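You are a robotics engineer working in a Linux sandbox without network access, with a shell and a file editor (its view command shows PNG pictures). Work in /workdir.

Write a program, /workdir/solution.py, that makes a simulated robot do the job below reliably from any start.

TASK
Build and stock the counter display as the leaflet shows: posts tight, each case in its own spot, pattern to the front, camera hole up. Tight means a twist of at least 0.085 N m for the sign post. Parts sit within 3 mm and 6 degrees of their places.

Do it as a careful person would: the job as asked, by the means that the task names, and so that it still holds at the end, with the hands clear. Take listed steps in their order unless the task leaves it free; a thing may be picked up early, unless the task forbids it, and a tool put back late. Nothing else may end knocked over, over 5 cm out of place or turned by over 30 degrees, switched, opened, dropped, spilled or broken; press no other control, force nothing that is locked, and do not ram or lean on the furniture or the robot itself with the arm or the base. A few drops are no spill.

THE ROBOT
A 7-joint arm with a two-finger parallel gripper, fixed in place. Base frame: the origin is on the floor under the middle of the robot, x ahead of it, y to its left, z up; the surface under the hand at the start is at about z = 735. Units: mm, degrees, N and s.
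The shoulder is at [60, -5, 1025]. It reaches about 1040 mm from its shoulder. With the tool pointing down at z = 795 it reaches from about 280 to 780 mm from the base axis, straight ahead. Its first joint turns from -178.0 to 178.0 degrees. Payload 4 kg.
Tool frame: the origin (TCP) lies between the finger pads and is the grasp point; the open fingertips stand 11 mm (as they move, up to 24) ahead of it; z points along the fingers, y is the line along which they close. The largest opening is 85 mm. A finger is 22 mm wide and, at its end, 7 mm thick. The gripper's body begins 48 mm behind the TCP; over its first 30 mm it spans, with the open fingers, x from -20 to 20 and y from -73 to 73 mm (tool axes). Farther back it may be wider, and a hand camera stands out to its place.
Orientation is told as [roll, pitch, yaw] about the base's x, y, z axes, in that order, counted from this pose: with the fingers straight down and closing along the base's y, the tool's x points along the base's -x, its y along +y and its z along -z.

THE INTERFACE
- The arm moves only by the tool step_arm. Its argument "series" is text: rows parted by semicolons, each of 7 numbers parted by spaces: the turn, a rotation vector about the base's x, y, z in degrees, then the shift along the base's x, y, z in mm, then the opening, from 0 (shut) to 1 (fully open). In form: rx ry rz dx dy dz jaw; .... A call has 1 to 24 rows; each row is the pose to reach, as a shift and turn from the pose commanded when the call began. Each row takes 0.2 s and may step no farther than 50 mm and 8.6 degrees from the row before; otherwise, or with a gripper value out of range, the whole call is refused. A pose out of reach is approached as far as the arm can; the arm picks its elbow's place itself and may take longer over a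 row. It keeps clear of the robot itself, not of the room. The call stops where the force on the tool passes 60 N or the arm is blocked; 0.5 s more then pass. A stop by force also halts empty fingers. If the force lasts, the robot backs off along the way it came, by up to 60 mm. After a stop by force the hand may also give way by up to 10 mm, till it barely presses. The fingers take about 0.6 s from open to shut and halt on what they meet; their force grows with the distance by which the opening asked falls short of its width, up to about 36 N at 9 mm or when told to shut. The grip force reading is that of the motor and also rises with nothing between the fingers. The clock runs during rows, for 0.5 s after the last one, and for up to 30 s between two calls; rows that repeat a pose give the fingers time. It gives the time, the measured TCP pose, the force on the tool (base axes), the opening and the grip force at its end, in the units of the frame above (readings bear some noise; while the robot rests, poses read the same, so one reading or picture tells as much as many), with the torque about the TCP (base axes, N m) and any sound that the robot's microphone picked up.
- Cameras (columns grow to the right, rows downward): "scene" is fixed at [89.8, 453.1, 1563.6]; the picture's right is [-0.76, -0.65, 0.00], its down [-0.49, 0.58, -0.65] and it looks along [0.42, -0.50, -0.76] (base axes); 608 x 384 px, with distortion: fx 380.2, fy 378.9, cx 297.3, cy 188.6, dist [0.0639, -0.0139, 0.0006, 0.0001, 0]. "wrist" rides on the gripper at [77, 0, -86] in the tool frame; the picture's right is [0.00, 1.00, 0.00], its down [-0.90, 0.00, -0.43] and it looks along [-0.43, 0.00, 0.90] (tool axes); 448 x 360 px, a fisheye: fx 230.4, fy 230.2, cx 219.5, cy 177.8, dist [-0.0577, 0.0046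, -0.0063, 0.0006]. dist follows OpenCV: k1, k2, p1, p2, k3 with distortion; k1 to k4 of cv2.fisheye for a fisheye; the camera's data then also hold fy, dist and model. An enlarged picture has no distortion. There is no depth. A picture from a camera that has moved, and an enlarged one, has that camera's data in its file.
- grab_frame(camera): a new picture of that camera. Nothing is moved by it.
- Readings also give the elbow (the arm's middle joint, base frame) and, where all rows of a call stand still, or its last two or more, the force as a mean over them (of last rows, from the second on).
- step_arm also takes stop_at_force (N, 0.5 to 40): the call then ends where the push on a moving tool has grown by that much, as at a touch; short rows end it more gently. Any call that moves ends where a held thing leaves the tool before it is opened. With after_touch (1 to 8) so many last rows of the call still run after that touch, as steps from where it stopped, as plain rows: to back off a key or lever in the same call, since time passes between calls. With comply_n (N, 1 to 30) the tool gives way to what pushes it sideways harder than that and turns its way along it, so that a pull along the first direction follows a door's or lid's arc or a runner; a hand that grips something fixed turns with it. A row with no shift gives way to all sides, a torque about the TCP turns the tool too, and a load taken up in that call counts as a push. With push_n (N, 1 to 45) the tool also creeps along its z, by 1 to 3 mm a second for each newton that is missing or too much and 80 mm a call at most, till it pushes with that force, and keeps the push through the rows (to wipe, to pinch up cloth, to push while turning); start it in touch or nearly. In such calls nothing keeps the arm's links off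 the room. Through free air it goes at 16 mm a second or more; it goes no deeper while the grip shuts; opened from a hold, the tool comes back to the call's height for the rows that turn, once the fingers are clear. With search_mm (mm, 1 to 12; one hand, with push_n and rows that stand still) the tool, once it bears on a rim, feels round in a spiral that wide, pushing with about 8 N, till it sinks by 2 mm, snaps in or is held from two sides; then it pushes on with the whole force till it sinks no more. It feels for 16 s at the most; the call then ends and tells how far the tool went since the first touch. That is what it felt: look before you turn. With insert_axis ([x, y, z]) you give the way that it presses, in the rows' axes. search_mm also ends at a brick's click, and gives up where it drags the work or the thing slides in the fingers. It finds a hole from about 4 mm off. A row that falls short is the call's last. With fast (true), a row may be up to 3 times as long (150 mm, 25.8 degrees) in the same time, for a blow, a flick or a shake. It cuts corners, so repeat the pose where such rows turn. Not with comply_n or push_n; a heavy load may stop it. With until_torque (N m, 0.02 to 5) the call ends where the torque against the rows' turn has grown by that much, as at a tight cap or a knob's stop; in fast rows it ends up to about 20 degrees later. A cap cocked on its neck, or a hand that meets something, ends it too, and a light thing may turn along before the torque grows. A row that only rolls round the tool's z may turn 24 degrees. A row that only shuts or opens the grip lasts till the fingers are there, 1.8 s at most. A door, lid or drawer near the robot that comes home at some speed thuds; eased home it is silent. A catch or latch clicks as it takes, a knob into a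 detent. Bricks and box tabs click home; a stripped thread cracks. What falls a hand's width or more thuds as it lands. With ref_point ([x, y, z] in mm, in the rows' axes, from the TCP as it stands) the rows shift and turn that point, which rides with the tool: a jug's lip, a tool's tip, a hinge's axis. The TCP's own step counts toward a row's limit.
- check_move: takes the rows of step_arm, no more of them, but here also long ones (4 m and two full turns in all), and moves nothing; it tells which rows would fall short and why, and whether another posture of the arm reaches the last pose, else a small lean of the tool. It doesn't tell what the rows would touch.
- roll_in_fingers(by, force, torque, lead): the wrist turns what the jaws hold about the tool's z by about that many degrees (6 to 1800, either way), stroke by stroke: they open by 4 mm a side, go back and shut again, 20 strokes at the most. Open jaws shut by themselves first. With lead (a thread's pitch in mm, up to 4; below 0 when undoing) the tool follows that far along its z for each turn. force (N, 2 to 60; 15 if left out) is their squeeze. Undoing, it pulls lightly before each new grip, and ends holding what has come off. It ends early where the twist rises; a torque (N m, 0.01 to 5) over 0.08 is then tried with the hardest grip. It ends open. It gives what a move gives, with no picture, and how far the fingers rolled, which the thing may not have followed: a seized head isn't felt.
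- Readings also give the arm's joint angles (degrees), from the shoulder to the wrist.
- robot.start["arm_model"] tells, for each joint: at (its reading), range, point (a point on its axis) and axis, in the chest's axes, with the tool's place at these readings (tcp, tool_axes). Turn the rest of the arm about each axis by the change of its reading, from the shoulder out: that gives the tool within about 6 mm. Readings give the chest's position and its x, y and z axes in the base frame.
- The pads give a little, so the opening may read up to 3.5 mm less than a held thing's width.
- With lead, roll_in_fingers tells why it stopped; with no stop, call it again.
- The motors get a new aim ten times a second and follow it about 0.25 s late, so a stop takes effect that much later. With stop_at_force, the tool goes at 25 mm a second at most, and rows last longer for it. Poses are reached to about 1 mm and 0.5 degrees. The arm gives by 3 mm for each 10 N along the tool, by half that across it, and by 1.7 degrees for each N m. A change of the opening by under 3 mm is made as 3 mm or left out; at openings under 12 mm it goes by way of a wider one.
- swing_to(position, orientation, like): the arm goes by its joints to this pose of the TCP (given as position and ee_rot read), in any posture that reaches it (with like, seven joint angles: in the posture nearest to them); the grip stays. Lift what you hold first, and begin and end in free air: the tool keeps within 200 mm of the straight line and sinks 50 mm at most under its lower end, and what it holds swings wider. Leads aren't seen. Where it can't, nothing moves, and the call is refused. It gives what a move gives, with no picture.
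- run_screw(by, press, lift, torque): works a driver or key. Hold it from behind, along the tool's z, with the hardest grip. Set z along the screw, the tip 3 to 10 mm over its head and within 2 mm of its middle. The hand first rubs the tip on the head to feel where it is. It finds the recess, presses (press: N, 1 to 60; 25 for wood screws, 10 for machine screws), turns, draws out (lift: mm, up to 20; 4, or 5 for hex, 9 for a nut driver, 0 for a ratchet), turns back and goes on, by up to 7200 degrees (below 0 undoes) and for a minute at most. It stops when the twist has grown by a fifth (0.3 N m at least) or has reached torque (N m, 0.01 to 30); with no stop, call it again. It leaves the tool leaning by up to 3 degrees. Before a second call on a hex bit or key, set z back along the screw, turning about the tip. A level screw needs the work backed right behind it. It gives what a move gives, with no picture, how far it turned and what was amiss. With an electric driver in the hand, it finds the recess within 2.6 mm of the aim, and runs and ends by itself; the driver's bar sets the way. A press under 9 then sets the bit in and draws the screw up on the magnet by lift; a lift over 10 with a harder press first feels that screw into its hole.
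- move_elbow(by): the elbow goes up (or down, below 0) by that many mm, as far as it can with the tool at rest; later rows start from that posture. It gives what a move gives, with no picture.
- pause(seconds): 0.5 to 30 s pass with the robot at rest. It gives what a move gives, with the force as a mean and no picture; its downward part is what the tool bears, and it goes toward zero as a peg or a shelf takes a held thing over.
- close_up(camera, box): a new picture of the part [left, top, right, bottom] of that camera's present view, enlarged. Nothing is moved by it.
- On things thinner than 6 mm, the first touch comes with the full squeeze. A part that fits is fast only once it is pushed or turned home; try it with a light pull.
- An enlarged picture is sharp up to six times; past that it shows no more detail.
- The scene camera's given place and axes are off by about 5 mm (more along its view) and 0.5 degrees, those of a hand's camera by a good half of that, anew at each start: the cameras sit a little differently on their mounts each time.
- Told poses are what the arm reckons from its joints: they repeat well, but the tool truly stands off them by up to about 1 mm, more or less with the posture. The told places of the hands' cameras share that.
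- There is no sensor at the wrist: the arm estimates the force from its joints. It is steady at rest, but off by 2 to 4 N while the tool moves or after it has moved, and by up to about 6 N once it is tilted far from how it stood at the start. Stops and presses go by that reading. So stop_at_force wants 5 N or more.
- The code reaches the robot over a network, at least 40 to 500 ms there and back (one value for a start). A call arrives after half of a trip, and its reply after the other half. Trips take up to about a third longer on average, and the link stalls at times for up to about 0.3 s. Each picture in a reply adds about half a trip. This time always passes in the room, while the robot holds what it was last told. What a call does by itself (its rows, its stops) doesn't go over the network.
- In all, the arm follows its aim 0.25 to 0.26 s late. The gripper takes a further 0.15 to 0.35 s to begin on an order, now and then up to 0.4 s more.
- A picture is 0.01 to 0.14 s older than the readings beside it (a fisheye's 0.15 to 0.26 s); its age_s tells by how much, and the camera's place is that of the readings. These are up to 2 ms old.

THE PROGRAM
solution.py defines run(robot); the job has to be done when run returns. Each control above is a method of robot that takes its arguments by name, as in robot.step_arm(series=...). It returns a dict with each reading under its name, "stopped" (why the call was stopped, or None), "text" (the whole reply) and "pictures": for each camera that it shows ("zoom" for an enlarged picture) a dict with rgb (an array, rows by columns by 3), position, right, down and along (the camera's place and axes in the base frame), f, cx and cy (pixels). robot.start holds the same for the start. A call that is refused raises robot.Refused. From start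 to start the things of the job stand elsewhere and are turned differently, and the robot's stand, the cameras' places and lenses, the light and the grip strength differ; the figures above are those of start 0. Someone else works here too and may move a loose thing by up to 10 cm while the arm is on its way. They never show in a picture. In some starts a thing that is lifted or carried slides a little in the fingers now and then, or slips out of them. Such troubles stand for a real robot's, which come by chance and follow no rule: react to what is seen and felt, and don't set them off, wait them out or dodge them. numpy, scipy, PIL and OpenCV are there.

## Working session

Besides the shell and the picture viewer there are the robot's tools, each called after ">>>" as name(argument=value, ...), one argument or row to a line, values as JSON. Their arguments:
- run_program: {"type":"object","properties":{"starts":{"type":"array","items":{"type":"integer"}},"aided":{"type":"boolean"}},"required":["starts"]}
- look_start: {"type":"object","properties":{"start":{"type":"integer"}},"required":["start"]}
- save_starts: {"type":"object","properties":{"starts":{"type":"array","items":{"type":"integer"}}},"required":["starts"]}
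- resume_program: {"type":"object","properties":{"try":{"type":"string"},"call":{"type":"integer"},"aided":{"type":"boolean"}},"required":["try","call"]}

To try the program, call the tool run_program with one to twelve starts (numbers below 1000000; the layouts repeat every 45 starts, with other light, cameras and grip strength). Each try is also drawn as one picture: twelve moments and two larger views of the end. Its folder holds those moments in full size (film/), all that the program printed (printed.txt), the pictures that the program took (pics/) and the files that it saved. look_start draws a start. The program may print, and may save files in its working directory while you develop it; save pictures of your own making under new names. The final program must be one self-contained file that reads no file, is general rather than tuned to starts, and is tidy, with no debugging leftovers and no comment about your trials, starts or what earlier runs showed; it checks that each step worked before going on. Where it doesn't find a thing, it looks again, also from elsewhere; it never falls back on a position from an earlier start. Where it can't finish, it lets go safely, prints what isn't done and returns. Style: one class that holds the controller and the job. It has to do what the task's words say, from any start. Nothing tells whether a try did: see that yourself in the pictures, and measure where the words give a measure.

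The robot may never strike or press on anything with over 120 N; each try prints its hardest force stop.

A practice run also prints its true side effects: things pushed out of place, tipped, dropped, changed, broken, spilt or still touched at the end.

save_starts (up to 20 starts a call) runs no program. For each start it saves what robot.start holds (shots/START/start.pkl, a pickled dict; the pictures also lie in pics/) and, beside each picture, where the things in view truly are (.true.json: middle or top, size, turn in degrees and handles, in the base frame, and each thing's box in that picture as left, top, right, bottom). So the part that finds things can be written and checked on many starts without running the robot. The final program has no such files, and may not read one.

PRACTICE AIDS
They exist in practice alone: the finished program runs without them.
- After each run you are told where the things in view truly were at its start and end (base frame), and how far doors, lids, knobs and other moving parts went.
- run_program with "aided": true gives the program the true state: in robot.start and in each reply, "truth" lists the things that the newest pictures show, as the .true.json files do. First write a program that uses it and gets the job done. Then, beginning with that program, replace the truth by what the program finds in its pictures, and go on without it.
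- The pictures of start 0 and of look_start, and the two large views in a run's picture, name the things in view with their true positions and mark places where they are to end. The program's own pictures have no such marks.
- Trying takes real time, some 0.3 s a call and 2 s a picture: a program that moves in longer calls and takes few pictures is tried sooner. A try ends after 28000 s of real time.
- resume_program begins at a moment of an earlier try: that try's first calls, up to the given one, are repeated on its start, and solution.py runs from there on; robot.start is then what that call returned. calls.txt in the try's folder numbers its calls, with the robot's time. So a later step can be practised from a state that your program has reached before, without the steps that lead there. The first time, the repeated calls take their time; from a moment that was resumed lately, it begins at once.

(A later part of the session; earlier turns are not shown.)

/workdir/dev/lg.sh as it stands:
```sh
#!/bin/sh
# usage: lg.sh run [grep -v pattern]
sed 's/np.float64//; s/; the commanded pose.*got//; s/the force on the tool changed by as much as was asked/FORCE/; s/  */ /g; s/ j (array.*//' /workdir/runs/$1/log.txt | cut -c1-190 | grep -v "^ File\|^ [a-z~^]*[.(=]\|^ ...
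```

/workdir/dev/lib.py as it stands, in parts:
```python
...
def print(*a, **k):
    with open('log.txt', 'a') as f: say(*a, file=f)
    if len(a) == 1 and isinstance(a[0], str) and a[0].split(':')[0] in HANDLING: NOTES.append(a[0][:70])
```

View /workdir/tmp/m.png

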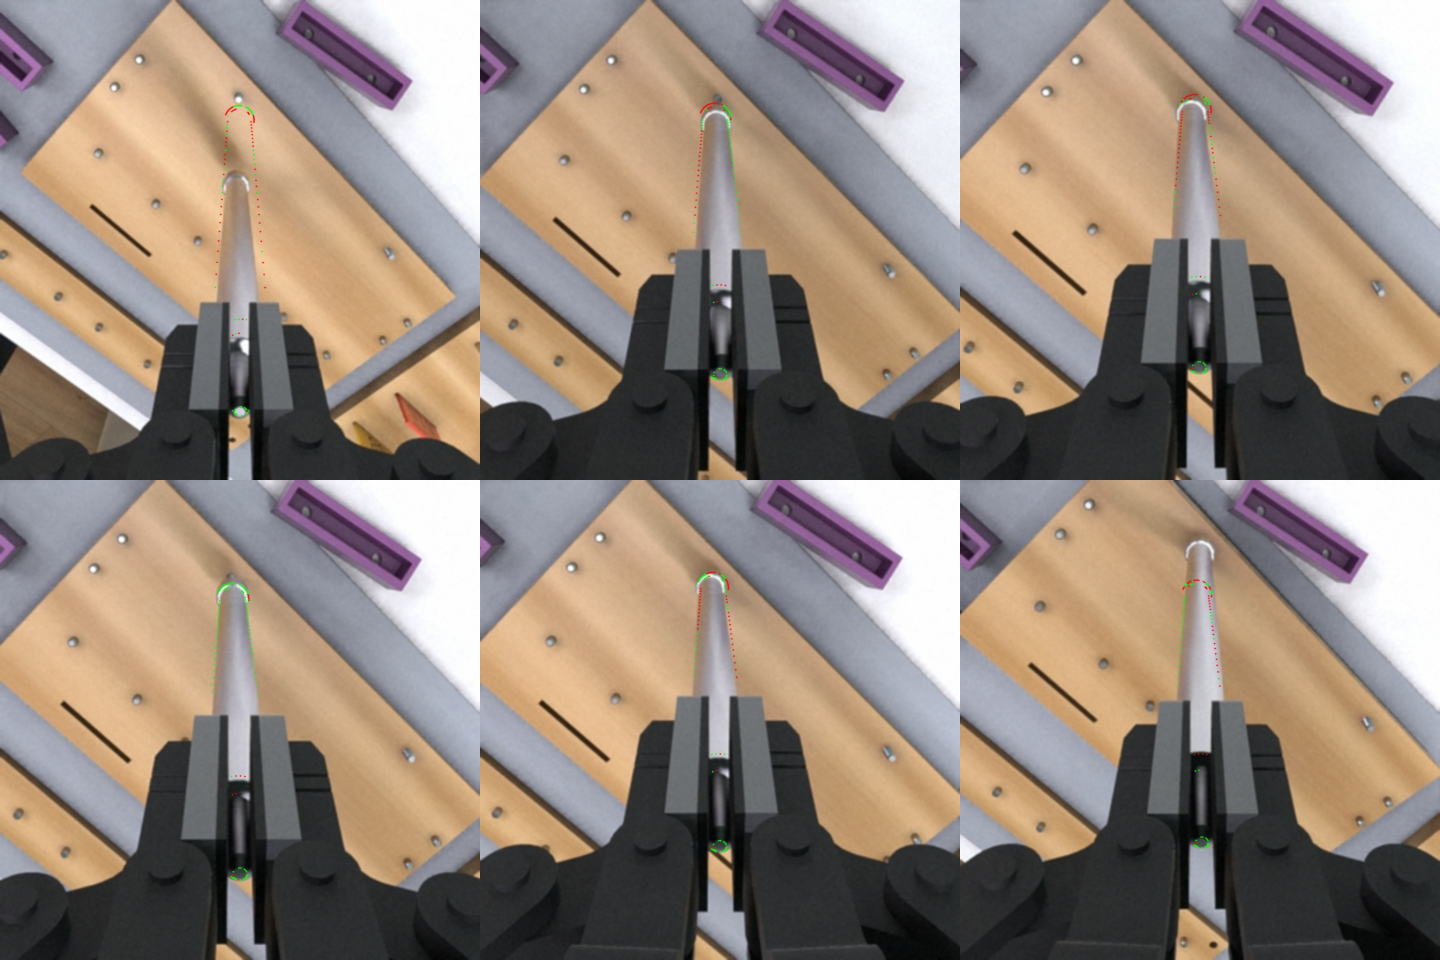

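```bash
cd /workdir; for r in 46 55 53 64; do echo "--- $r"; dev/lg.sh 040_start$r | grep -B7 -m1 "not seen from close by" | cut -c1-170; done; echo; head -c 2500 runs/040_start63/printed.txt; echo; grep -v "^$" runs/040_start59/printed.txt | sed 's/\(\[[0-9]*\] swing \[[^]]*\] *\)\{3,\}/SWINGS /g' | cut -c1-400 | head -20
```

```text
--- 46
 inspected case [0.06 1.11 0.13 3.77 0. 0.34] on plinth [-99.24 -28.61 8.13 3.77 0.01 0.73]
 [648] fit#274 plinth 1.00 d=[ 1.38 0.46 0.43 -0. -0. 0.18] -> [377.15 377.47 758.71 -0. -0. -46.61]
 [649] fit#275 case 0.91 d=[-1.27 0.54 0.06 -1.19 -0.01 0.09] -> [286.28 429.94 766.78 -0.19 0.06 -46.13]
 inspected case [-1.27 -0.26 0.07 -0.19 -0.01 0.09] on plinth [-100.55 -29.99 8.07 -0.19 -0.02 0.48]
=== step 16 case blue install
 [653] fit#276 rack 0.90 d=[ 4.21 1.99 0.34 -0.01 -0. -0.54] -> [ 79.57 611.88 765.11 1.33 -0.89 -45.78]
 [654] fit#277 case 0.63 d=[ 0.81 -0.17 -0.18 0.66 0.01 0.13] -> [169.91 698.55 753.28 1.96 -1.15 -45.65]
case: the part was not seen from close by
--- 55
 let go at [ 0.42 72.22 235.4 0.11 0.12 0.04] F [-1.1, 0.2, 1.5]
 [495] fit#268 plinth 1.00 d=[-1.01 1.04 0.06 -0. -0. 0.12] -> [473.61 340.62 758.31 -0. -0. -44.78]
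 [496] fit#269 sign 0.88 d=[ 0.86 -0.54 -0.11 0. 0.01 -0.11] -> [524.62 390.25 993.2 0. 0. -44.89]
 inspected sign [ 0.86 -0.54 -0.11 0. 0.01 -0.11] on plinth [ 1.26 71.16 234.89 0. 0.01 -0.11]
=== step 12 case teal install
 [499] fit#270 rack 0.83 d=[-1.41 -0.9 0.13 -0. 0. 0.46] -> [174.58 572.92 763.53 1.47 -0.8 -44.54]
 [500] fit#271 case 0.60 d=[ 1.15 2.37 -0.1 0.78 0.02 -0.31] -> [194.93 591.89 749.21 2.21 -1.08 -44.85]
case: the part was not seen from close by
--- 53
 let go at [-99.31 -30.5 11.96 0.35 -4.53 0. ] F [-1.9, -1.0, 1.7]
 [902] fit#344 plinth 0.95 d=[-0.09 -0.64 -0. 0. 0. -0.09] -> [405.04 412.87 758.33 0. 0. -44.62]
 [903] fit#345 case 0.83 d=[ 0.42 0.05 0.09 -0.03 0. 0.2 ] -> [313.04 461.51 766.42 -0.02 0.02 -44.39]
 inspected case [ 0.42 0.05 0.09 -0.03 0. 0.2 ] on plinth [-99.66 -30. 8.09 -0.03 0. 0.23]
=== step 16 case blue install
 [907] fit#346 rack 0.88 d=[ 3.7 1.62 0.61 -0.01 -0. -0.73] -> [108.96 643.99 764.93 1.75 -0.53 -45.28]
 [908] fit#347 case 0.61 d=[ 1.12 -0.99 -0.4 0.49 0.02 0.34] -> [198.14 730.77 753.37 2.22 -0.72 -44.94]
case: the part was not seen from close by
--- 64
 [611] fit#266 plinth 1.00 d=[-0.35 -0.51 0.03 0. 0. -0.06] -> [403.71 340.3 758.88 0. 0. -44.32]
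 [612] fit#267 case 0.82 d=[ 0.42 0.17 0.07 -0.29 0. 0.29] -> [311.67 388.81 766.96 -0.27 0.12 -43.94]
 [612] fit#268 case 0.90 d=[-0.36 0.2 2.47 -0.27 -0. 0.29] -> [311.13 389.38 769.36 -0.26 0.11 -43.95]
 inspected case [-0.36 0.2 2.47 -0.27 -0. 0.29] on plinth [-100.52 -29.56 10.47 -0.27 -0. 0.37]
=== step 16 case blue install
 [616] fit#269 rack 0.86 d=[ 3.32 0.9 0.58 -0. 0. -0.55] -> [108.08 570.55 764.99 1.38 -0.55 -45.14]
 [617] fit#270 case 0.64 d=[ 1.17 -0.31 -0.55 0.58 0.01 0.13] -> [197.54 657.92 752.6 1.93 -0.77 -45.02]
case: the part was not seen from close by

2 riser [122] LEFT riser: the part slipped out
2 riser [133] found [-132.   29.   10.] up [0.   1.   0.01]
2 riser [146] cost 230 parks
6 holder [326] LEFT holder: the part slipped out
6 holder [335] found [-21. 202. -24.] up [0. 0. 1.]
6 holder holder: the fingers did not close on the part
8 holder [466] caught 3 [470] slid [-0.2  0.2 -3.3  0.   0.   0.2]
10 holder [532] cost 175 parks
12 case [633] slid [ -2.6  -0.4  -5.2  -1.3 -13.   -0.7] case: the part was not seen in the hand
12 case [647] slid [ -5.5  -0.2  -0.6  -0.5 -14.8   0.9] case: the holder was not seen
5 holder [667] found [-97.  29.  72.] up [-0.01 -0.01  1.  ]
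12 case [673] slid [-5.4 -0.4 -6.1  0.2 -9.7  0.3] case: the holder was not seen
5 holder [698] found [ 58. -31.  53.] up [-0.09  0.05 -0.99]
7 holder holder: the part does not sit right
7 holder [747] found [-19.  28.  14.] up [-0.08 -0.01  1.  ]
6 holder holder: the part does not sit right
6 holder [780] found [72. 27. 27.] up [ 0.2  -0.98  0.07]
4 shelf shelf: the part does not sit right
4 shelf [809] found [  3. -10.  33.] up [ 0.03 -0.94 -0.35]
3 riser riser: the part does not sit right
2 riser riser: the part does not sit right
2 riser [857] found [-87.  28.   9.] up [ 0.   -1.   -0.01]
3 riser [869] found [194. 168.  77.] up [ 0.46  0.17 -0.87]
2 riser [886] cost 325 parks riser: the fingers did not close on the part
2 riser [906] cost 402 parks riser: the fingers did not close on the part
2 riser [925] cost 312 parks riser: the fingers did not close on the part
2 riser [945] cost 331 parks riser: the fingers did not close on the part
2 riser riser: the part cannot be gripped where it lies
3 riser riser: the part was not seen from close by
3 riser [989] found [155. 151.  14.] up [-0.04  0.46  0.89]
3 riser riser: the part was not seen from close by
3 riser [1050] found [158. 185.  63.] up [ 0.03 -0.48 -0.88]
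3 riser riser: the part was not seen from close by
3 riser [1085] found [150. 149.  20.] up [-0.    0.52  0.85]
3 riser riser: the part was not seen from close by
3 riser [1119] found [128. 244.  -9.] up [0.03 0.97 0.26]
3 riser riser: the part cannot be gripped where it lies
3 riser [1142] found [131. 243.  -9.] up [0.07 0.97 0.24]
3 riser riser: the part cannot be gripped where it lies
16 case case: the part was not seen from close by
16 case [1215] found [103. -43. 154.] up [ 0.01  0.11 -0.99]
16 case case: the part cannot be gripped where it lies
16 case [1237] found [-101.   28.   78.] up [ 0.01 -0.    1.  ]
16 case c
6 holder [261] caught 6
13 case [509] slid [-3.7 -0.5 -1.4  0.3  1.1  1.1]
14 case [566] caught 13 [567] search>-0
16 case [645] slid [-2.5 -0.3 -3.4 -0.  -0.4  0.5] [653] caught 4 [654] search>1 case: the holder was not seen
9 holder [667] found [ -0. -36.   7.] up [0.   0.44 0.9 ]
15 case [676] caught 15 [682] caught 13 [686] caught 15 [692] caught 13 [698] caught 13
9 holder [740] swing [91.9, -129.5, 130.2, -86.2] holder: the part would not line up SWINGS 
9 holder holder: the part would not line up SWINGS 
9 holder holder: the part would not line up SWINGS 
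9 holder holder: the part would not line up SWINGS 
9 holder holder: the part would not line up SWINGS 
9 holder holder: the part would not line up SWINGS 
9 holder holder: the part would not line up SWINGS 
17 case [997] swing [26.9, -93.8, 100.6, -155.0]
15 case case: the part does not sit right
15 case [1149] found [-168.   -7.   64.] up [ 0.05 -0.9  -0.43]
15 case case: the part cannot be gripped where it lies
15 case [1183] found [-361. -120.   -7.] up [ 0.07 -0.02  1.  ]
15 case case: the part was not seen from close by
15 case [1222] found [-223.  -52.   55.] up [ 0.96 -0.24 -0.1 ]
```

```bash
cd /workdir; diff tmp/src_033/f_1find.py dev/src/f_1find.py | head -80; diff tmp/src_033/b_shapes.py dev/src/b_shapes.py; diff tmp/src_033/c_vision.py dev/src/c_vision.py; for r in runs/033_* runs/040_*; do echo $r $(grep -h "fit#.* rack [01]" $r/log.txt | head -1 | sed 's/.*->//; s/  */ /g') $(grep -h -A1 "fit#.* rack [01]" $r/log.txt | grep "case" | awk '{print $4}' | head -7); done
```

```text
6c6
<                                share=0.0, lost=False)
---
>                                share=0.0, lost=False, parked=0)
75c75,77
<         """Stands a loose part level on the mat or the bench, if it is nearly so."""
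---
>         """Stands a loose part level on the mat or the bench, if it is nearly so. A lying post gets its x up."""
>         if part.kind == 'post' and abs(part.pose[2, 2]) < 0.9:
>             part.pose = part.pose @ pose(turn=np.degrees(np.arctan2(part.pose[2, 1], part.pose[2, 0])) * UP)
134c136,137
<         self.raise_elbow()
---
>         self.rise_to(SURVEY_LEVEL + 20)
>         self.raise_elbow(20)
148c151
<                 self.move(raised(self.tool, SURVEY_LEVEL - self.tool[2, 3]), 25.0)
---
>                 self.rise_to(SURVEY_LEVEL)
174a178,179
>             if part.kind == 'post':
>                 face, rest = (SHOULDER / 2, 7, 6 if top[0] == 1 else STEADY), pose((SHOULDER / 2, 0, 6), (0, -90, 0))
195,196c200,202
<             if self.refit(part, views, self.fallen_poses(part, views, middle, distance / 2), FALLEN_ROUNDS):
<                 part.carrier, part.lost = None, False
---
>             found = self.refit(part, views, self.fallen_poses(part, views, middle, distance / 2), FALLEN_ROUNDS)
>             if found and (part.kind != 'post' or part.pose[2, 2] > 0.9 or self.find_ends(part)):
>                 part.carrier, part.lost, part.parked = None, False, 0
199a206,215
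>     def find_ends(self, post):
>         """Measures a lying post by close-ups of its ends, as its bright sides tell little. Tells if it is there."""
>         used, views = [], []
>         for _ in range(2):
>             used.append(self.vantage(apply(post.pose, SHOULDER / 2 * UP), 240, used, subject=post))
>             self.travel(used[-1])
>             views += [self.close_view(apply(post.pose, ring(35, end))) for end in (10, SHOULDER + 10)]
>         guesses = end_for_end(post.shape, [post.pose @ pose(along * UP) for along in both_ways(14, 28)])
>         return self.refit(post, views, guesses, FALLEN_ROUNDS[1:])
> 
205a222
>         has_front = len(HANDLING[part.kind].turns) == 1
214c231,232
<                 results.append(((share - by_chance) * length * (1 + size.max() / 3000 * place[2, 2]), share, place))
---
>                 likely = 1 + size.max() / 3000 * place[2, 2] + 0.1 * place[:3, 0] @ known[:3, 0] * has_front
>                 results.append(((share - by_chance) * length * likely, share, place))
235,236c253,254
<                 if self.tray is None and self.tool[2, 3] < SURVEY_LEVEL - 40:
<                     self.move(raised(self.tool, SURVEY_LEVEL - self.tool[2, 3]), 25.0)
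---
>                 if self.tray is None:
>                     self.rise_to(SURVEY_LEVEL - 10)
runs/033_start0 [429.19 281.39 762.66 1.07 -1.35 -89.96] 0.95 0.80 0.86 0.92 0.81 0.90
runs/033_start1 [ 74.15 614.27 762.32 1.61 -0.48 -44.91] 0.95 0.77 0.89 0.83
runs/033_start10 [175.36 572.89 763.61 1.44 -0.59 -44.79] 0.89 0.81 0.76 0.91 0.79
runs/033_start12 [ 35.25 643.12 762.49 1.55 -0.67 -45.2 ] 0.98 0.79 0.90 0.90 0.70 0.92
runs/033_start13 [429.07 281.77 763.38 1.08 -0.89 -89.85] 0.82 0.87 0.79 0.91 0.79 0.86
runs/033_start14 [179.28 513.02 762.17 1.45 -0.28 -44.87] 0.94 0.81 0.83 0.84 0.75 0.90
runs/033_start6 [169.67 589.63 763.7 1.55 -0.37 -44.28] 0.76 0.74 0.78 0.84 0.81 0.83
runs/033_start9 [438.22 421.15 762.29 1.02 -1.48 -89.97] 0.86 0.81 0.86 0.87 0.80 0.85
runs/040_start46 [ 76.07 613.6 761.37 1.35 -0.91 -45.21] 0.69 0.81 0.92 0.85 0.91 0.92 0.63
runs/040_start47 [139.14 607.49 763.85 1.53 -0.74 -44.78] 0.88 0.83 0.77 0.89 0.81 0.87
runs/040_start53 [105.05 644.11 764.32 1.76 -0.55 -44.94] 0.93 0.85 0.82 0.92 0.61 0.81
runs/040_start55 [174.58 572.92 763.53 1.47 -0.8 -44.54] 0.60 0.80 0.82 0.92 0.69 0.80
runs/040_start59 [181.74 513.78 763.63 1.49 -0.54 -44.79] 0.69 0.83 0.83 0.82 0.79 0.85
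runs/040_start61
runs/040_start63 [142.4 615.89 763.74 1.47 -0.59 -44.88] 0.90 0.85 0.67 0.44
runs/040_start64 [104.96 572.24 763.3 1.39 -0.56 -44.63] 0.93 0.83 0.90 0.85 0.64 0.81
```

```bash
cd /workdir; python - <<'E'
import cv2,numpy as np
fs=['46/ov/653_276_rack0','46/ov/654_277_case0','55/ov/500_271_case0','53/ov/908_347_case0','64/ov/617_270_case0','64/ov/616_269_rack0']
ims=[cv2.resize(cv2.imread('runs/040_start%s.jpg'%f),(480,480),interpolation=cv2.INTER_AREA) for f in fs]
cv2.imwrite('tmp/m.png',np.vstack([np.hstack(ims[:3]),np.hstack(ims[3:])]))
E
```

```text
(no output)
```

View /workdir/tmp/m.png

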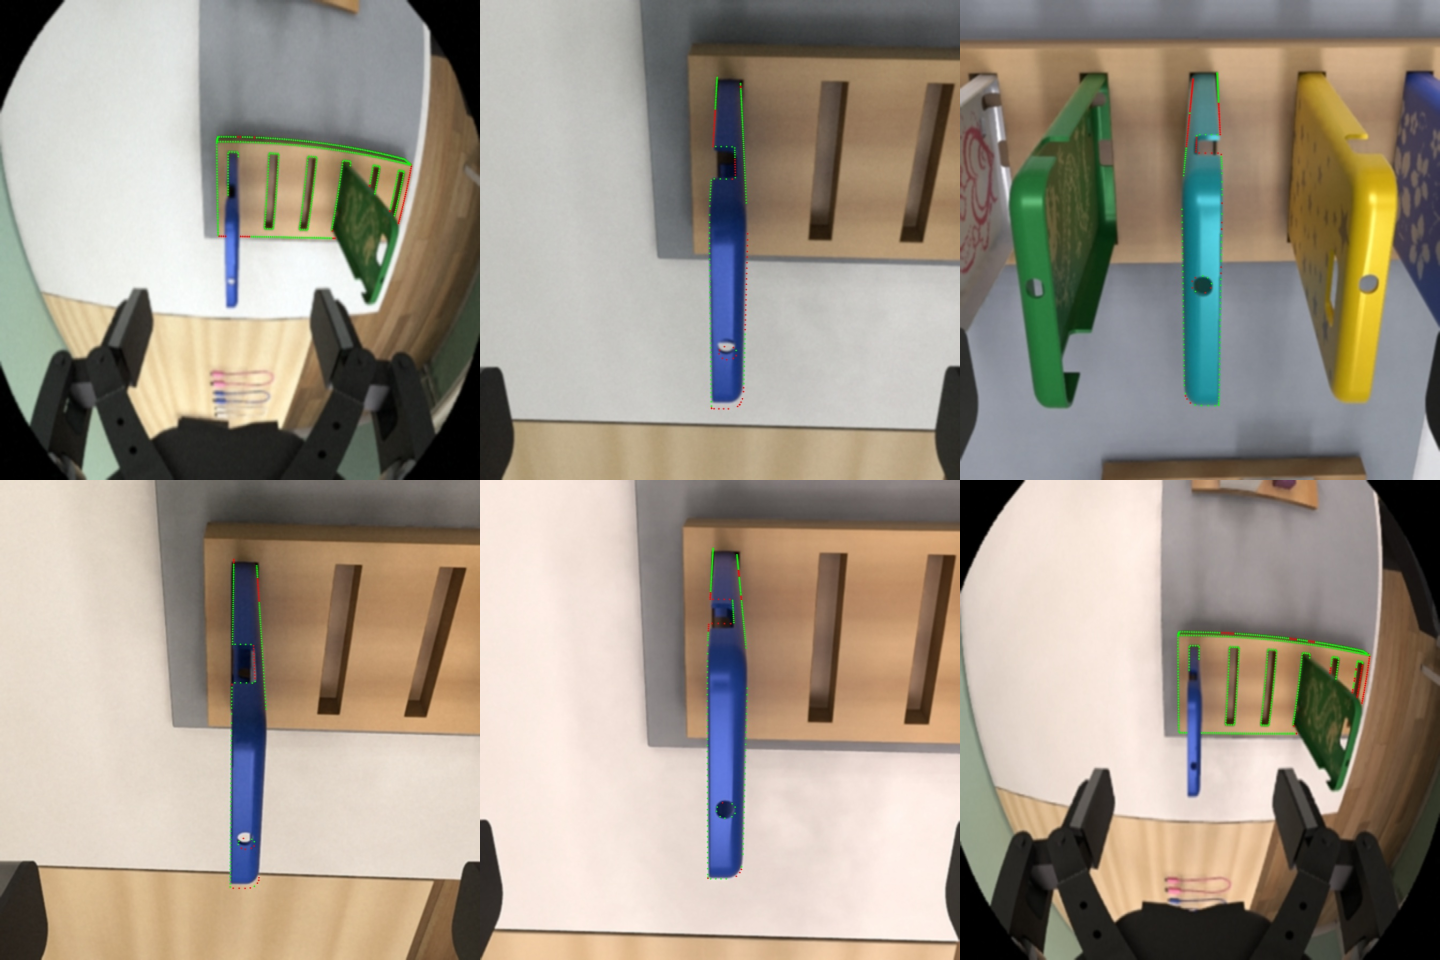

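```bash
cd /workdir; grep -h "sank\b.*\|search\|spiral\|felt" runs/040_*/log.txt | grep -v "^  sank, left" | sed 's/; the commanded.*measured one//' | cut -c1-260; dev/lg.sh 040_start59 | sed -n '/=== step 16/,$p' | head -50 | cut -c1-165
```

```text
   [483] step_arm stopped: stopped in row 2: it sank and bears again, or is held from two sides [292.0, 501.8, 986.4] [0.3, -1.2, 2.2]
  NOTE search>-2ok
   [529] step_arm stopped: stopped in row 2: it sank and bears again, or is held from two sides [413.2, 357.7, 985.5] [-0.5, 0.1, 1.3]
  NOTE search>-6ok
   [574] step_arm stopped: stopped in row 2: it sank and bears again, or is held from two sides [497.8, 289.0, 989.8] [-1.0, 0.4, 1.2]
  NOTE search>-1ok
  NOTE search>-1
   [631] step_arm stopped: stopped in row 2: it sank and bears again, or is held from two sides [245.9, 451.8, 915.6] [-1.0, 0.6, 1.9]
  NOTE search>2ok
   [542] step_arm stopped: stopped in row 2: it sank and bears again, or is held from two sides [475.3, 356.1, 988.4] [-0.8, -1.8, 4.0]
  NOTE search>-6ok
  NOTE search>0
  NOTE search>0
   [533] step_arm stopped: stopped in row 2: it sank and bears again, or is held from two sides [320.6, 532.8, 990.6] [0.5, -1.6, -1.7]
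  NOTE search>-0ok
  NOTE search>-0
  NOTE search>1
  NOTE search>-2
=== step 16 case blue install
 [631] fit#267 rack 0.85 d=[ 2.81 0.92 0.66 -0.01 -0. -0.69] -> [184.98 512.55 764.43 1.47 -0.52 -45.21]
 [632] fit#268 case 0.79 d=[ 1.81 -0.22 -0.49 0.49 0.01 0.21] -> [275.07 599.44 752.27 1.94 -0.71 -45. ]
 take case blue hold [ 33. 0. 151.5 -0. 0. 180. ] cost 10.9 tool [294.81 572.19 903.62 1.48 -1.36 134.99]
 sank, left -0.0 F [-0.7, 1.2, 1.5]
 taken width 11.5 force [-0.4, -0.6, -0.5] [72.6, 45.4, 11.2, 55.5, -7.7, 77.9, -108.6]
 [644] fit#269 case 0.66 d=[-0.7 0.35 -0.52 -0.04 -0.01 0.17] -> [438.79 238.5 822.72 7.1 1.77 -44.74]
 [645] fit#270 plinth 0.98 d=[-0.96 0.52 0.14 -0. -0. 0.23] -> [480.81 281.07 757.89 -0. 0. -45.08]
 [645] fit#271 holder 0.92 d=[-0.96 -1.15 0. 0. -0. -0.33] -> [458.63 259.78 757.98 -0. -0. -45. ]
 NOTE slid [-2.5 -0.3 -3.4 -0. -0.4 0.5]
 lined up case end [-0.85 0.6 4.03 6. 4.5 0.24] grip [ 34.96 0.34 155.08 0.05 -0.23 -179.45] [35.5, 20.3, 18.8, 97.4, -15.0, 60.9, -55.5]
 [648] fit#272 case 0.80 d=[-0.2 0.04 0.68 0.07 -0.01 -0.19] -> [457.3 261.26 789.92 7.91 2.06 -44.43]
 [649] fit#273 plinth 0.99 d=[ 0.33 0.01 0.03 -0. 0. -0.06] -> [481.06 280.85 757.78 -0. 0. -45.14]
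 [649] fit#274 holder 0.95 d=[-0.13 0.03 0. -0. -0. 0.12] -> [458.78 259.69 757.87 -0. -0. -44.94]
 [653] step_arm stopped: stopped in row 18: FORCE [480.5, 216.0, 925.3] [0.2, -0.5, 1.6]
 NOTE caught 4
 sank, left 3.8 F [0.2, -0.5, 1.6]
 NOTE search>1
 [660] fit#275 case 0.77 d=[ 0.17 -0.2 0.43 -0.08 0.01 0.65] -> [438.63 239.51 821.73 7.24 2.03 -45.15]
 [661] fit#276 plinth 0.98 d=[-0.32 0.27 0.06 -0. -0. 0.09] -> [481.02 281.26 757.8 -0. -0. -45.05]
 [661] fit#277 holder 0.44 d=[-0.05 -0.28 -0. 0. 0. -0.46] -> [458.55 259.91 757.89 -0. -0. -45.31]
 [661] fit#278 holder 0.51 d=[-1.47 -0.65 0.07 0. -0. -1.06] -> [457.28 260.65 757.96 -0. -0. -45.9 ]
case: the holder was not seen
=== step 9 holder purple track_down
 [667] fit#279 holder 0.88 d=[-0.04 -0.07 -0.16 -0.47 0.05 -0.04] -> [ 446.21 248.39 787.86 -141.82 64.49 -15.2 ]
 [667] fit#280 holder 0.88 d=[ 0.04 0.07 -0.17 0.47 -0.05 -0.04] -> [446.21 248.38 787.86 68.52 150.68 34.55]
 [667] fit#281 holder 0.94 d=[ 0.02 0. -0.01 -0.01 -0.01 -0. ] -> [454.95 255.84 764.34 -13.92 -30. 128.25]
 [667] fit#282 holder 0.94 d=[-0. 0. 0. 0. -0. 0.] -> [454.96 255.82 764.35 24.69 -11.47 -48.04]
 [667] fit#283 holder 0.88 d=[-0.03 -0.08 -0.18 -0.48 0.07 -0.04] -> [ 446.21 248.39 787.86 -141.82 64.49 -15.19]
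 [667] fit#284 holder 0.88 d=[ 0.03 0.08 -0.17 0.48 -0.07 -0.04] -> [446.22 248.39 787.85 68.52 150.68 34.54]
 [667] fit#285 holder 0.94 d=[ 0.01 -0. 0. -0. 0. 0. ] -> [454.95 255.84 764.34 -13.92 -30.01 128.25]
 [667] fit#286 holder 0.94 d=[ 0. -0. -0. 0. -0. 0.] -> [454.95 255.83 764.34 24.7 -11.45 -48.04]
 [667] fit#287 holder 0.88 d=[-0.04 -0.07 -0.16 -0.47 0.05 -0.04] -> [ 446.21 248.39 787.87 -141.82 64.49 -15.19]
 [667] fit#288 holder 0.87 d=[ 0.04 0.07 -0.16 0.48 -0.06 -0.04] -> [446.21 248.39 787.86 68.52 150.68 34.54]
 [667] fit#289 holder 0.94 d=[ 0.02 0.01 -0.01 -0. -0.01 -0. ] -> [454.95 255.84 764.34 -13.92 -30. 128.25]
 [667] fit#290 holder 0.94 d=[-0. -0.01 -0.02 0.01 0.01 -0.01] -> [454.95 255.83 764.34 24.7 -11.45 -48.04]
 NOTE found [ -0. -36. 7.] up [0. 0.44 0.9 ]
 [671] fit#291 case 0.81 d=[ 0.05 -0.12 -0.66 0.55 0.01 0.23] -> [276.38 600.7 802.57 2.58 -1. -45.32]
 [676] step_arm stopped: stopped in row 11: FORCE [296.6, 570.2, 920.9] [0.8, 0.4, -1.1]
 NOTE caught 15
 sank, left 15.2 F [0.8, 0.4, -1.1]
 [677] fit#292 case 0.87 d=[-0.26 -0.1 0.41 0.07 0. -0.07] -> [275.24 599.61 765.21 2.15 -0.61 -44.86]
 [682] step_arm stopped: stopped in row 12: FORCE [296.0, 571.5, 918.8] [-0.7, -0.4, 0.6]
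 NOTE caught 13
 sank, left 12.7 F [-0.7, -0.4, 0.6]
 [683] fit#293 case 0.91 d=[0.21 0.1 0.37 0.02 0.01 0.01] -> [274.87 599.22 762.45 1.63 -0.86 -44.97]
 [686] step_arm stopped: stopped in row 11: FORCE [296.5, 570.7, 921.3] [0.5, 0.5, -0.4]
 NOTE caught 15
 sank, left 14.9 F [0.5, 0.5, -0.4]
 [687] fit#294 case 0.91 d=[-0.03 -0.16 -0.7 -0.08 0.01 0.09] -> [275.14 600.52 766.07 2.25 -0.45 -45.07]
```

```bash
cd /workdir; dev/lg.sh 040_start53 | sed -n '/=== step 13/,$p' | head -24 | cut -c1-165; awk '$1>=556 && $1<=580' runs/040_start53/moves.txt | grep -v "None None" | cut -c1-200
```

```text
=== step 13 case orange install
 [542] fit#238 rack 0.78 d=[ 1.05 2.96 0.12 -0. 0. 0.17] -> [107.88 645.46 764.53 1.76 -0.54 -44.78]
 [543] fit#239 case 0.85 d=[-0.92 -1.36 0.27 0.31 -0.02 -0.04] -> [ 18.55 556.82 745.85 2.05 -0.68 -44.82]
 take case orange hold [ 30.01 -0. 152.66 -0. -7. 180. ] cost 16.8 tool [ 36.17 531.42 898.33 -3.35 -6.34 135.05]
 sank, left -0.2 F [-1.8, -1.1, -0.6]
 taken width 11.8 force [-1.0, 0.3, -2.6] [111.6, 39.1, 29.6, 72.6, -12.1, 75.6, -129.1]
 [564] fit#240 case 0.92 d=[-0.02 0.06 0.21 0.06 -0. 0.9 ] -> [ 20.06 557.76 820.25 2.26 -0.86 -45.92]
 [565] fit#241 plinth 0.85 d=[1.01 1.43 0.32 0. 0. 0.08] -> [406.78 413.68 758.65 0. 0. -44.55]
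 [565] fit#242 holder 0.95 d=[-0.09 0.08 -0. -0. -0. -0.1 ] -> [427.04 433.39 828.83 0. -0. -44.42]
 [573] fit#243 case 0.93 d=[-0. 0.01 -0.04 0.08 -0. 0.32] -> [ 20.38 558.09 820.31 2.38 -0.89 -46.22]
 [574] fit#244 plinth 0.86 d=[ 0.04 0.04 0.23 0. 0. -0. ] -> [406.84 413.67 758.56 0. -0. -44.55]
 [574] fit#245 holder 0.95 d=[-0.07 0.03 -0. -0. -0. -0.06] -> [427.08 433.46 828.75 0. -0. -44.48]
 [582] fit#246 case 0.94 d=[-0.02 -0.01 -0.06 0.05 -0.01 0.13] -> [ 20.51 558.27 820.38 2.44 -0.91 -46.34]
 [583] fit#247 plinth 0.86 d=[0. 0.01 0.22 0. 0. 0.01] -> [406.85 413.68 758.55 0. -0. -44.55]
 [583] fit#248 holder 1.00 d=[-0.04 -0.02 -0. -0. -0. -0.02] -> [427.04 433.48 828.73 0. -0. -44.5 ]
 [591] fit#249 case 0.95 d=[-0.02 -0. 0.03 0.07 -0.01 0.01] -> [ 20.61 558.42 820.36 2.51 -0.93 -46.35]
 [592] fit#250 plinth 0.86 d=[0.01 0.03 0.22 0. 0. 0.01] -> [406.88 413.69 758.55 0. -0. -44.53]
 [592] fit#251 holder 0.95 d=[-0.04 -0.02 -0. -0. -0. -0.02] -> [427.03 433.52 828.73 0. -0. -44.51]
case: the part would not line up
=== step 13 case orange install
 [601] fit#252 case 0.94 d=[-0.08 0.04 -0.14 0.04 -0.01 0.11] -> [ 20.84 558.61 821.7 2.57 -0.94 -46.45]
 [602] fit#253 plinth 0.81 d=[-0.27 0.07 0.25 0. 0. -0.05] -> [406.74 413.93 758.58 0. -0. -44.58]
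 [602] fit#254 holder 0.90 d=[-0.07 -0.03 -0. -0. -0. -0.02] -> [426.84 433.77 828.76 0. -0. -44.57]
 [610] fit#255 case 0.96 d=[-0.04 0.02 0.11 0.05 -0.01 0.02] -> [ 20.89 558.73 821.6 2.62 -0.95 -46.46]
556 move_elbow 1296.5 [36.4, 532.0, 972.9] [-2.2, 6.8, 134.7] [0.6, 1.7, -2.0] 11.8 [114.5, 39.1, 36.3, 70.0, -15.6, 80.0, -126.4]  1
557 step_arm 1297.3 [36.4, 532.0, 972.8] [-2.2, 6.8, 134.7] [0.7, 1.6, -2.1] 11.8 [114.5, 39.1, 36.3, 70.0, -15.6, 80.0, -126.4] 2.915 0.245 0.482 165.592 -108.226 34.525 0.000 14
558 step_arm 1298.1 [36.4, 532.0, 972.8] [-2.2, 6.8, 134.7] [0.6, 1.6, -2.0] 11.8 [114.5, 39.1, 36.3, 70.0, -15.6, 80.0, -126.4] 2.917 0.226 0.482 165.592 -108.226 34.525 0.000 14
559 move_elbow 1299.0 [36.4, 532.0, 972.8] [-2.2, 6.8, 134.7] [0.6, 1.7, -2.0] 11.8 [114.5, 39.1, 36.3, 70.0, -15.6, 80.0, -126.4]  1
560 step_arm 1299.8 [36.4, 532.0, 972.8] [-2.2, 6.8, 134.7] [0.6, 1.7, -2.0] 11.8 [114.5, 39.1, 36.3, 70.0, -15.6, 80.0, -126.4] 2.915 0.245 0.482 193.512 -79.583 34.575 0.000 14
561 step_arm 1300.7 [36.4, 532.0, 972.8] [-2.2, 6.8, 134.7] [0.6, 1.7, -2.0] 11.8 [114.5, 39.1, 36.3, 70.0, -15.6, 80.0, -126.4] 2.917 0.226 0.482 193.512 -79.583 34.575 0.000 14
562 move_elbow 1301.6 [36.4, 532.0, 972.8] [-2.2, 6.8, 134.7] [0.6, 1.6, -2.1] 11.8 [114.5, 39.1, 36.3, 70.0, -15.6, 80.0, -126.4]  1
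566 step_arm 1303.2 [36.4, 532.0, 972.8] [-2.2, 6.8, 134.7] [0.6, 1.6, -2.1] 11.8 [114.5, 39.1, 36.3, 70.0, -15.6, 80.0, -126.4] 1.438 0.160 0.456 166.465 -108.012 34.666 0.000 14
567 step_arm 1304.1 [36.4, 532.0, 972.8] [-2.2, 6.8, 134.7] [0.7, 1.7, -2.1] 11.8 [114.5, 39.1, 36.3, 70.0, -15.6, 80.0, -126.4] 1.439 0.150 0.457 166.465 -108.012 34.666 0.000 14
568 move_elbow 1305.0 [36.4, 532.0, 972.8] [-2.2, 6.8, 134.7] [0.6, 1.7, -2.2] 11.8 [114.5, 39.1, 36.3, 70.0, -15.6, 80.0, -126.4]  1
569 step_arm 1305.8 [36.4, 532.0, 972.8] [-2.2, 6.8, 134.7] [0.5, 1.7, -2.2] 11.8 [114.5, 39.1, 36.3, 70.0, -15.6, 80.0, -126.4] 2.878 0.310 0.913 194.447 -79.429 34.666 0.000 14
570 step_arm 1306.6 [36.4, 532.0, 972.8] [-2.2, 6.8, 134.7] [0.6, 1.6, -2.2] 11.8 [114.5, 39.1, 36.3, 70.0, -15.6, 80.0, -126.4] 2.882 0.268 0.913 194.447 -79.429 34.666 0.000 14
571 move_elbow 1307.5 [36.4, 532.0, 972.8] [-2.2, 6.8, 134.7] [0.6, 1.7, -2.1] 11.8 [114.5, 39.1, 36.3, 70.0, -15.6, 80.0, -126.4]  1
575 step_arm 1309.2 [36.4, 532.0, 972.8] [-2.2, 6.8, 134.7] [0.6, 1.6, -2.0] 11.8 [114.5, 39.1, 36.3, 70.0, -15.6, 80.0, -126.4] 1.420 0.181 0.518 166.488 -107.998 34.593 0.000 14
576 step_arm 1310.0 [36.4, 532.0, 972.8] [-2.2, 6.8, 134.7] [0.5, 1.7, -2.2] 11.8 [114.5, 39.1, 36.3, 70.0, -15.6, 80.0, -126.4] 1.421 0.169 0.518 166.488 -107.998 34.593 0.000 14
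577 move_elbow 1310.9 [36.4, 532.0, 972.8] [-2.2, 6.8, 134.7] [0.6, 1.6, -2.1] 11.8 [114.5, 39.1, 36.3, 70.0, -15.6, 80.0, -126.4]  1
578 step_arm 1311.7 [36.4, 532.0, 972.8] [-2.2, 6.8, 134.7] [0.5, 1.6, -2.1] 11.8 [114.5, 39.1, 36.3, 70.0, -15.6, 80.0, -126.4] 2.840 0.351 1.036 194.471 -79.415 34.593 0.000 14
579 step_arm 1312.5 [36.4, 532.0, 972.8] [-2.2, 6.8, 134.7] [0.5, 1.7, -2.1] 11.8 [114.5, 39.1, 36.3, 70.0, -15.6, 80.0, -126.4] 2.846 0.303 1.037 194.471 -79.415 34.593 0.000 14
580 move_elbow 1313.4 [36.4, 532.0, 972.8] [-2.2, 6.8, 134.7] [0.6, 1.7, -2.1] 11.8 [114.5, 39.1, 36.3, 70.0, -15.6, 80.0, -126.4]  1
```

```bash
cd /workdir; awk '$1>=536 && $1<=556' runs/040_start53/moves.txt | grep -v "None None" | cut -c1-200; sed -n '550,557p' runs/040_start53/calls.txt | cut -c1-300; ls runs/040_start53; grep -n "short" runs/040_start53/calls.txt | head -3
```

```text
536 step_arm 1256.9 [321.2, 532.4, 1037.3] [0.5, 2.2, -45.6] [0.9, 0.3, -4.1] 18.2 [58.2, 40.9, -11.4, 49.2, 5.6, 89.1, 67.6] -0.000 -0.000 0.000 0.000 0.000 25.000 0.221 6
537 step_arm 1259.0 [321.2, 532.4, 1037.2] [0.5, 2.2, -45.6] [0.9, 0.3, -4.1] 84.7 [58.2, 40.9, -11.4, 49.2, 5.6, 89.1, 67.6] 0.000 0.000 0.000 0.000 0.000 0.000 1.000 2
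540 step_arm 1264.4 [173.5, 534.8, 1006.4] [2.3, 1.2, -135.2] [0.3, -0.8, -0.6] 84.7 [83.1, 34.5, 7.2, 65.8, -1.6, 80.1, -32.1] -1.161 -2.003 -89.752 -147.055 1.771 -31.436 1.000 20
541 step_arm 1269.0 [26.7, 536.9, 974.7] [-1.6, 7.0, 135.1] [-1.7, 1.0, -1.3] 84.7 [111.2, 39.0, 28.8, 67.4, -11.6, 81.1, -130.2] 4.532 -6.298 -89.446 -147.055 1.771 -31.436 1.000 20
544 step_arm 1271.2 [26.7, 536.8, 974.9] [-1.6, 7.0, 134.7] [-1.4, 1.6, -0.4] 23.9 [111.2, 39.0, 28.9, 67.3, -11.7, 81.2, -130.4] 0.000 0.000 0.000 0.000 0.000 0.000 0.287 2
545 step_arm 1273.0 [35.4, 529.8, 944.8] [-2.3, 6.7, 135.1] [-1.9, 1.2, -3.8] 23.9 [111.4, 38.8, 28.6, 73.6, -11.4, 74.4, -129.3] 0.467 -0.256 0.285 8.751 -6.103 -30.000 0.287 6
546 step_arm 1274.4 [35.1, 531.1, 934.0] [-2.3, 6.8, 135.1] [-0.4, -0.2, -0.7] 23.9 [111.4, 39.6, 28.4, 74.4, -11.7, 73.0, -129.3] -0.236 0.025 -0.199 0.051 0.897 -10.486 0.287 4
547 step_arm 1276.7 [36.0, 531.1, 926.2] [-2.3, 6.8, 135.1] [0.9, 0.5, -1.9] 23.9 [111.2, 39.9, 28.2, 75.2, -11.8, 71.8, -129.2] -0.000 -0.000 -0.000 0.351 -0.403 -7.686 0.287 8
548 step_arm 1278.9 [35.5, 530.1, 926.0] [-2.3, 6.8, 135.1] [-1.1, 0.9, 1.2] 23.9 [111.3, 39.9, 28.2, 75.3, -11.7, 71.7, -129.3] -0.000 -0.000 -0.000 -0.549 -0.403 0.114 0.287 8
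549 step_arm 1281.1 [35.9, 531.0, 926.2] [-2.2, 6.8, 135.1] [-0.1, -0.5, -0.5] 23.9 [112.0, 40.2, 29.8, 75.1, -12.8, 72.2, -128.4] -0.000 -0.000 -0.000 -0.049 0.597 0.314 0.287 8
550 step_arm 1283.3 [34.7, 530.4, 927.0] [-2.3, 6.8, 135.1] [-1.1, -0.9, 0.2] 23.9 [112.2, 40.1, 29.7, 75.2, -12.7, 72.1, -128.6] -0.000 -0.000 -0.000 -0.449 -0.303 0.114 0.287 8
551 step_arm 1285.5 [35.7, 530.8, 926.2] [-2.3, 6.8, 135.1] [-0.5, 1.0, -0.2] 23.9 [112.0, 40.1, 29.6, 75.2, -12.7, 72.0, -128.5] -0.000 -0.000 -0.000 0.751 0.297 -0.686 0.287 8
552 step_arm 1288.3 [36.1, 531.9, 898.1] [-2.3, 6.8, 135.1] [-1.8, -1.1, -0.6] 23.9 [111.7, 41.9, 29.0, 77.4, -13.4, 68.1, -128.2] 0.000 0.000 0.000 0.474 0.625 -27.867 0.287 11
553 step_arm 1289.7 [36.0, 531.8, 898.2] [-2.1, 6.7, 134.7] [-2.1, -1.2, -0.5] 11.8 [111.6, 42.0, 29.0, 77.3, -13.6, 68.4, -128.5] 0.000 0.000 0.000 0.000 0.000 0.000 0.000 2
554 step_arm 1294.1 [36.5, 531.9, 948.7] [-2.2, 6.8, 134.7] [-1.0, 0.3, -2.6] 11.8 [111.6, 39.1, 29.6, 72.6, -12.1, 75.6, -129.1] 0.000 -0.000 -0.000 0.000 0.000 50.000 0.000 19
555 step_arm 1295.6 [36.4, 532.0, 972.8] [-2.2, 6.8, 134.7] [0.6, 1.7, -2.1] 11.8 [114.5, 39.1, 36.3, 70.0, -15.6, 80.0, -126.4] 0.000 -0.000 -0.000 0.000 0.000 25.000 0.000 4
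556 move_elbow 1296.5 [36.4, 532.0, 972.9] [-2.2, 6.8, 134.7] [0.6, 1.7, -2.0] 11.8 [114.5, 39.1, 36.3, 70.0, -15.6, 80.0, -126.4]  1
550 1283.3 s step_arm
551 1285.5 s step_arm
552 1288.3 s step_arm
553 1289.7 s step_arm
554 1294.1 s step_arm
555 1295.6 s step_arm
556 1296.5 s move_elbow
557 1297.3 s step_arm
calls.txt
film
film.png
fits
log.txt
moves.txt
ov
pics
printed.txt
solution.py
st
```

View /workdir/runs/040_start53/film.png

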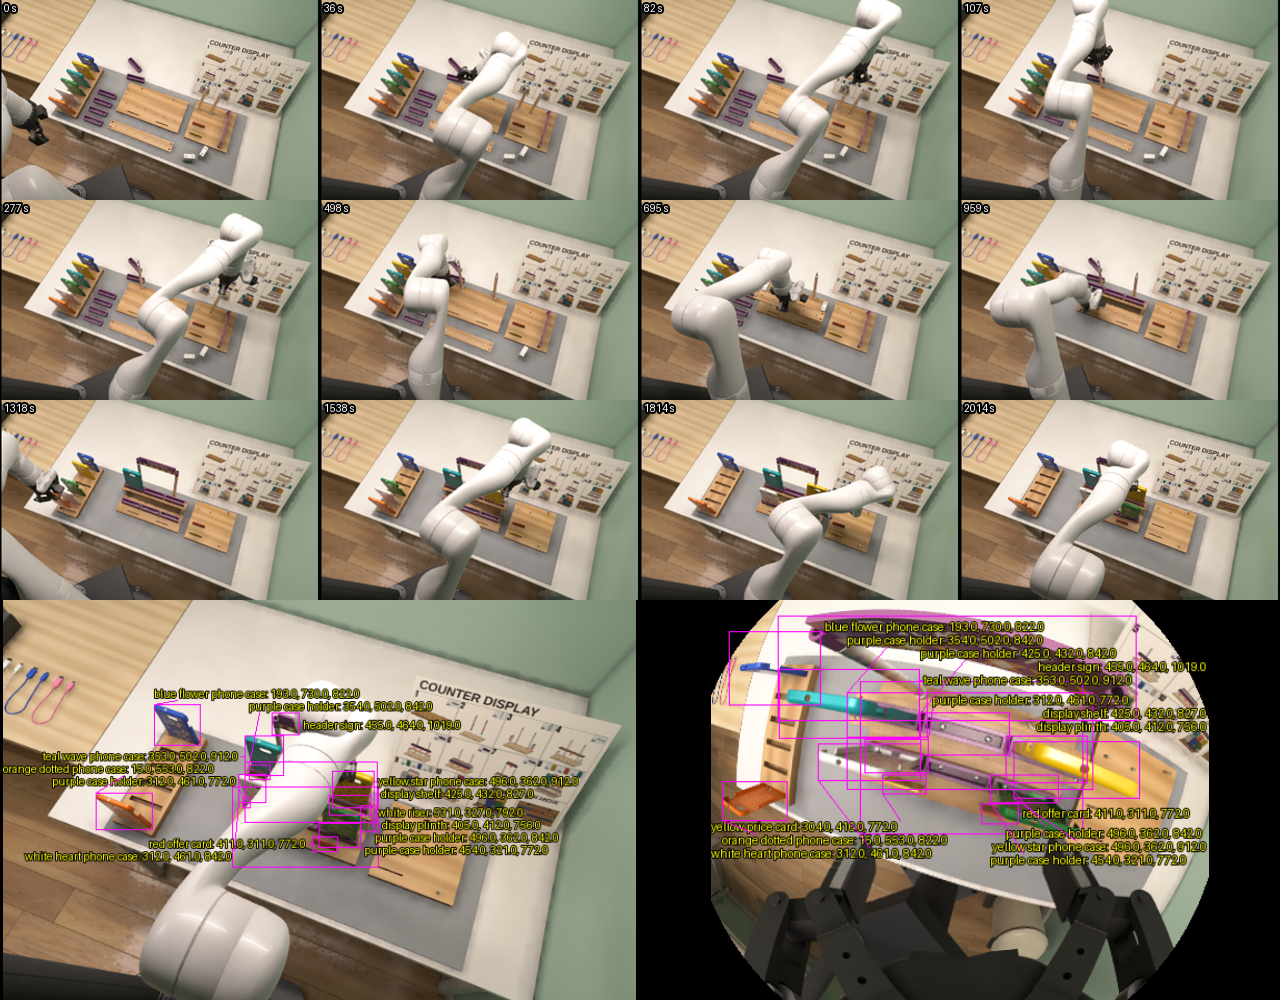

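```bash
cd /workdir; cat > solution.py <<'E'
import numpy as np
def run(robot):
    s=robot.start
    print(s['position'],s['joint angles'],s['chest position'],s['chest axes'],s['pictures']['scene']['position'])
    for dz in (100,):
        r=robot.step_arm(series=';'.join('0 0 0 0 0 %f 1'%(dz*k/4) for k in range(1,5)))
    def show(r): print(r['text'][:700].replace('\n',' | '))
    try:
        r=robot.swing_to(position=[36.4,532,1072.8],orientation=[-2.2,6.8,134.7],like=[114.5,39.1,36.3,70,-15.6,80,-126.4]); show(r)
    except robot.Refused as e: print('refused',e)
    r=robot.step_arm(series=';'.join('0 0 0 0 0 %f 1'%(-100*k/4) for k in range(1,5))); show(r)
    print(robot.check_move(series='2.9 0.2 0.5 165.6 -108.2 34.5 1')['text'])
    r=robot.step_arm(series=';'.join('0 0 0 %f %f %f 1'%(165*k/12,-108*k/12,34*k/12) for k in range(1,13))); show(r)
E
```

```text
(no output)
```

>>> run_program(
  starts=[53],
)

```text
start 53: the program ran to its end; ended at 6 s after 5 calls; force stops 0; side effects: none; picture: runs/041_start53/film.png
truly, at the start (base frame, mm): display plinth middle [403.0, 410.0, 756.0], turned -45.0 degrees; white riser middle [452.0, 115.0, 774.0], turned 63.0 degrees; white riser middle [520.0, 110.0, 774.0], turned -59.0 degrees; display shelf middle [293.0, 301.0, 749.0], turned -45.0 degrees; header sign middle [661.0, 166.0, 782.0], turned 45.0 degrees; yellow price card middle [527.0, 194.0, 770.0], turned -45.0 degrees; red offer card middle [562.0, 230.0, 770.0], turned -45.0 degrees; purple case holder middle [113.0, 460.0, 754.0], turned -45.0 degrees; teal wave phone case middle [122.0, 660.0, 822.0], turned -45.0 degrees; purple case holder middle [148.0, 495.0, 754.0], turned -45.0 degrees; orange dotted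 phone case middle [16.0, 553.0, 822.0], turned -45.0 degrees; purple case holder middle [184.0, 530.0, 754.0], turned -45.0 degrees; yellow star phone case middle [158.0, 695.0, 822.0], turned -45.0 degrees; purple case holder middle [219.0, 566.0, 754.0], turned -45.0 degrees; white heart phone case middle [51.0, 589.0, 822.0], turned -45.0 degrees; purple case holder middle [413.0, 674.0, 748.0], turned 105.0 degrees
truly, at the end (base frame, mm): display plinth middle [403.0, 410.0, 756.0], turned -45.0 degrees; white riser middle [452.0, 115.0, 774.0], turned 63.0 degrees; white riser middle [520.0, 110.0, 774.0], turned -59.0 degrees; display shelf middle [293.0, 301.0, 749.0], turned -45.0 degrees; header sign middle [661.0, 166.0, 782.0], turned 45.0 degrees; yellow price card middle [527.0, 194.0, 770.0], turned -45.0 degrees; red offer card middle [562.0, 230.0, 770.0], turned -45.0 degrees; purple case holder middle [113.0, 460.0, 754.0], turned -45.0 degrees; teal wave phone case middle [122.0, 660.0, 822.0], turned -45.0 degrees; purple case holder middle [148.0, 495.0, 754.0], turned -45.0 degrees; orange dotted phone case middle [16.0, 553.0, 822.0], turned -45.0 degrees; purple case holder middle [184.0, 530.0, 754.0], turned -45.0 degrees; yellow star phone case middle [158.0, 695.0, 822.0], turned -45.0 degrees; purple case holder middle [219.0, 566.0, 754.0], turned -45.0 degrees; white heart phone case middle [51.0, 589.0, 822.0], turned -45.0 degrees; purple case holder middle [413.0, 674.0, 748.0], turned 105.0 degrees
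[-12.7, 376.3, 1053.8] [92.2, 11.0, -10.6, 93.0, 2.2, 76.0, 76.9] [0.1, 0.1, 1024.7] [[1.0, 0.0, 0.0], [0.0, 1.0, 0.0], [0.0, 0.0, 1.0]] [ 256.    -6.7 1825. ]
refused it found no way there; nothing moved
clock: 2.8 | position: [-12.2, 375.9, 964.4] | ee_rot: [0.1, -0.1, 0.0] | contact_force: [-1.2, -0.1, -0.4] | ft_torque: [-0.08, -0.16, 0.14] | grip_width: 85.1 | grip_force: 0.1 | joint angles: [91.3, 15.8, -12.0, 104.4, 3.9, 60.1, 75.3] | elbow: [63.0, 113.0, 1430.2] | joints allow a turn about the tool's z of: [10.0, -170.0] | chest position: [0.1, 0.1, 1024.7] | chest axes: [[1.0, 0.0, 0.0], [0.0, 1.0, 0.0], [0.0, 0.0, 1.0]]
every row is in reach
clock: 5.9 | position: [152.7, 267.7, 998.7] | ee_rot: [0.2, 0.0, 0.0] | contact_force: [-1.6, 1.5, -1.5] | ft_torque: [-0.41, -0.07, 0.06] | grip_width: 85.1 | grip_force: 0.0 | joint angles: [68.1, 0.0, -2.5, 115.9, 0.0, 63.9, 109.4] | elbow: [65.1, -2.0, 1446.0] | joints allow a turn about the tool's z of: [280.0, -60.0] | chest position: [0.1, 0.1, 1024.7] | chest axes: [[1.0, 0.0, 0.0], [0.0, 1.0, 0.0], [0.0, 0.0, 1.0]]
```

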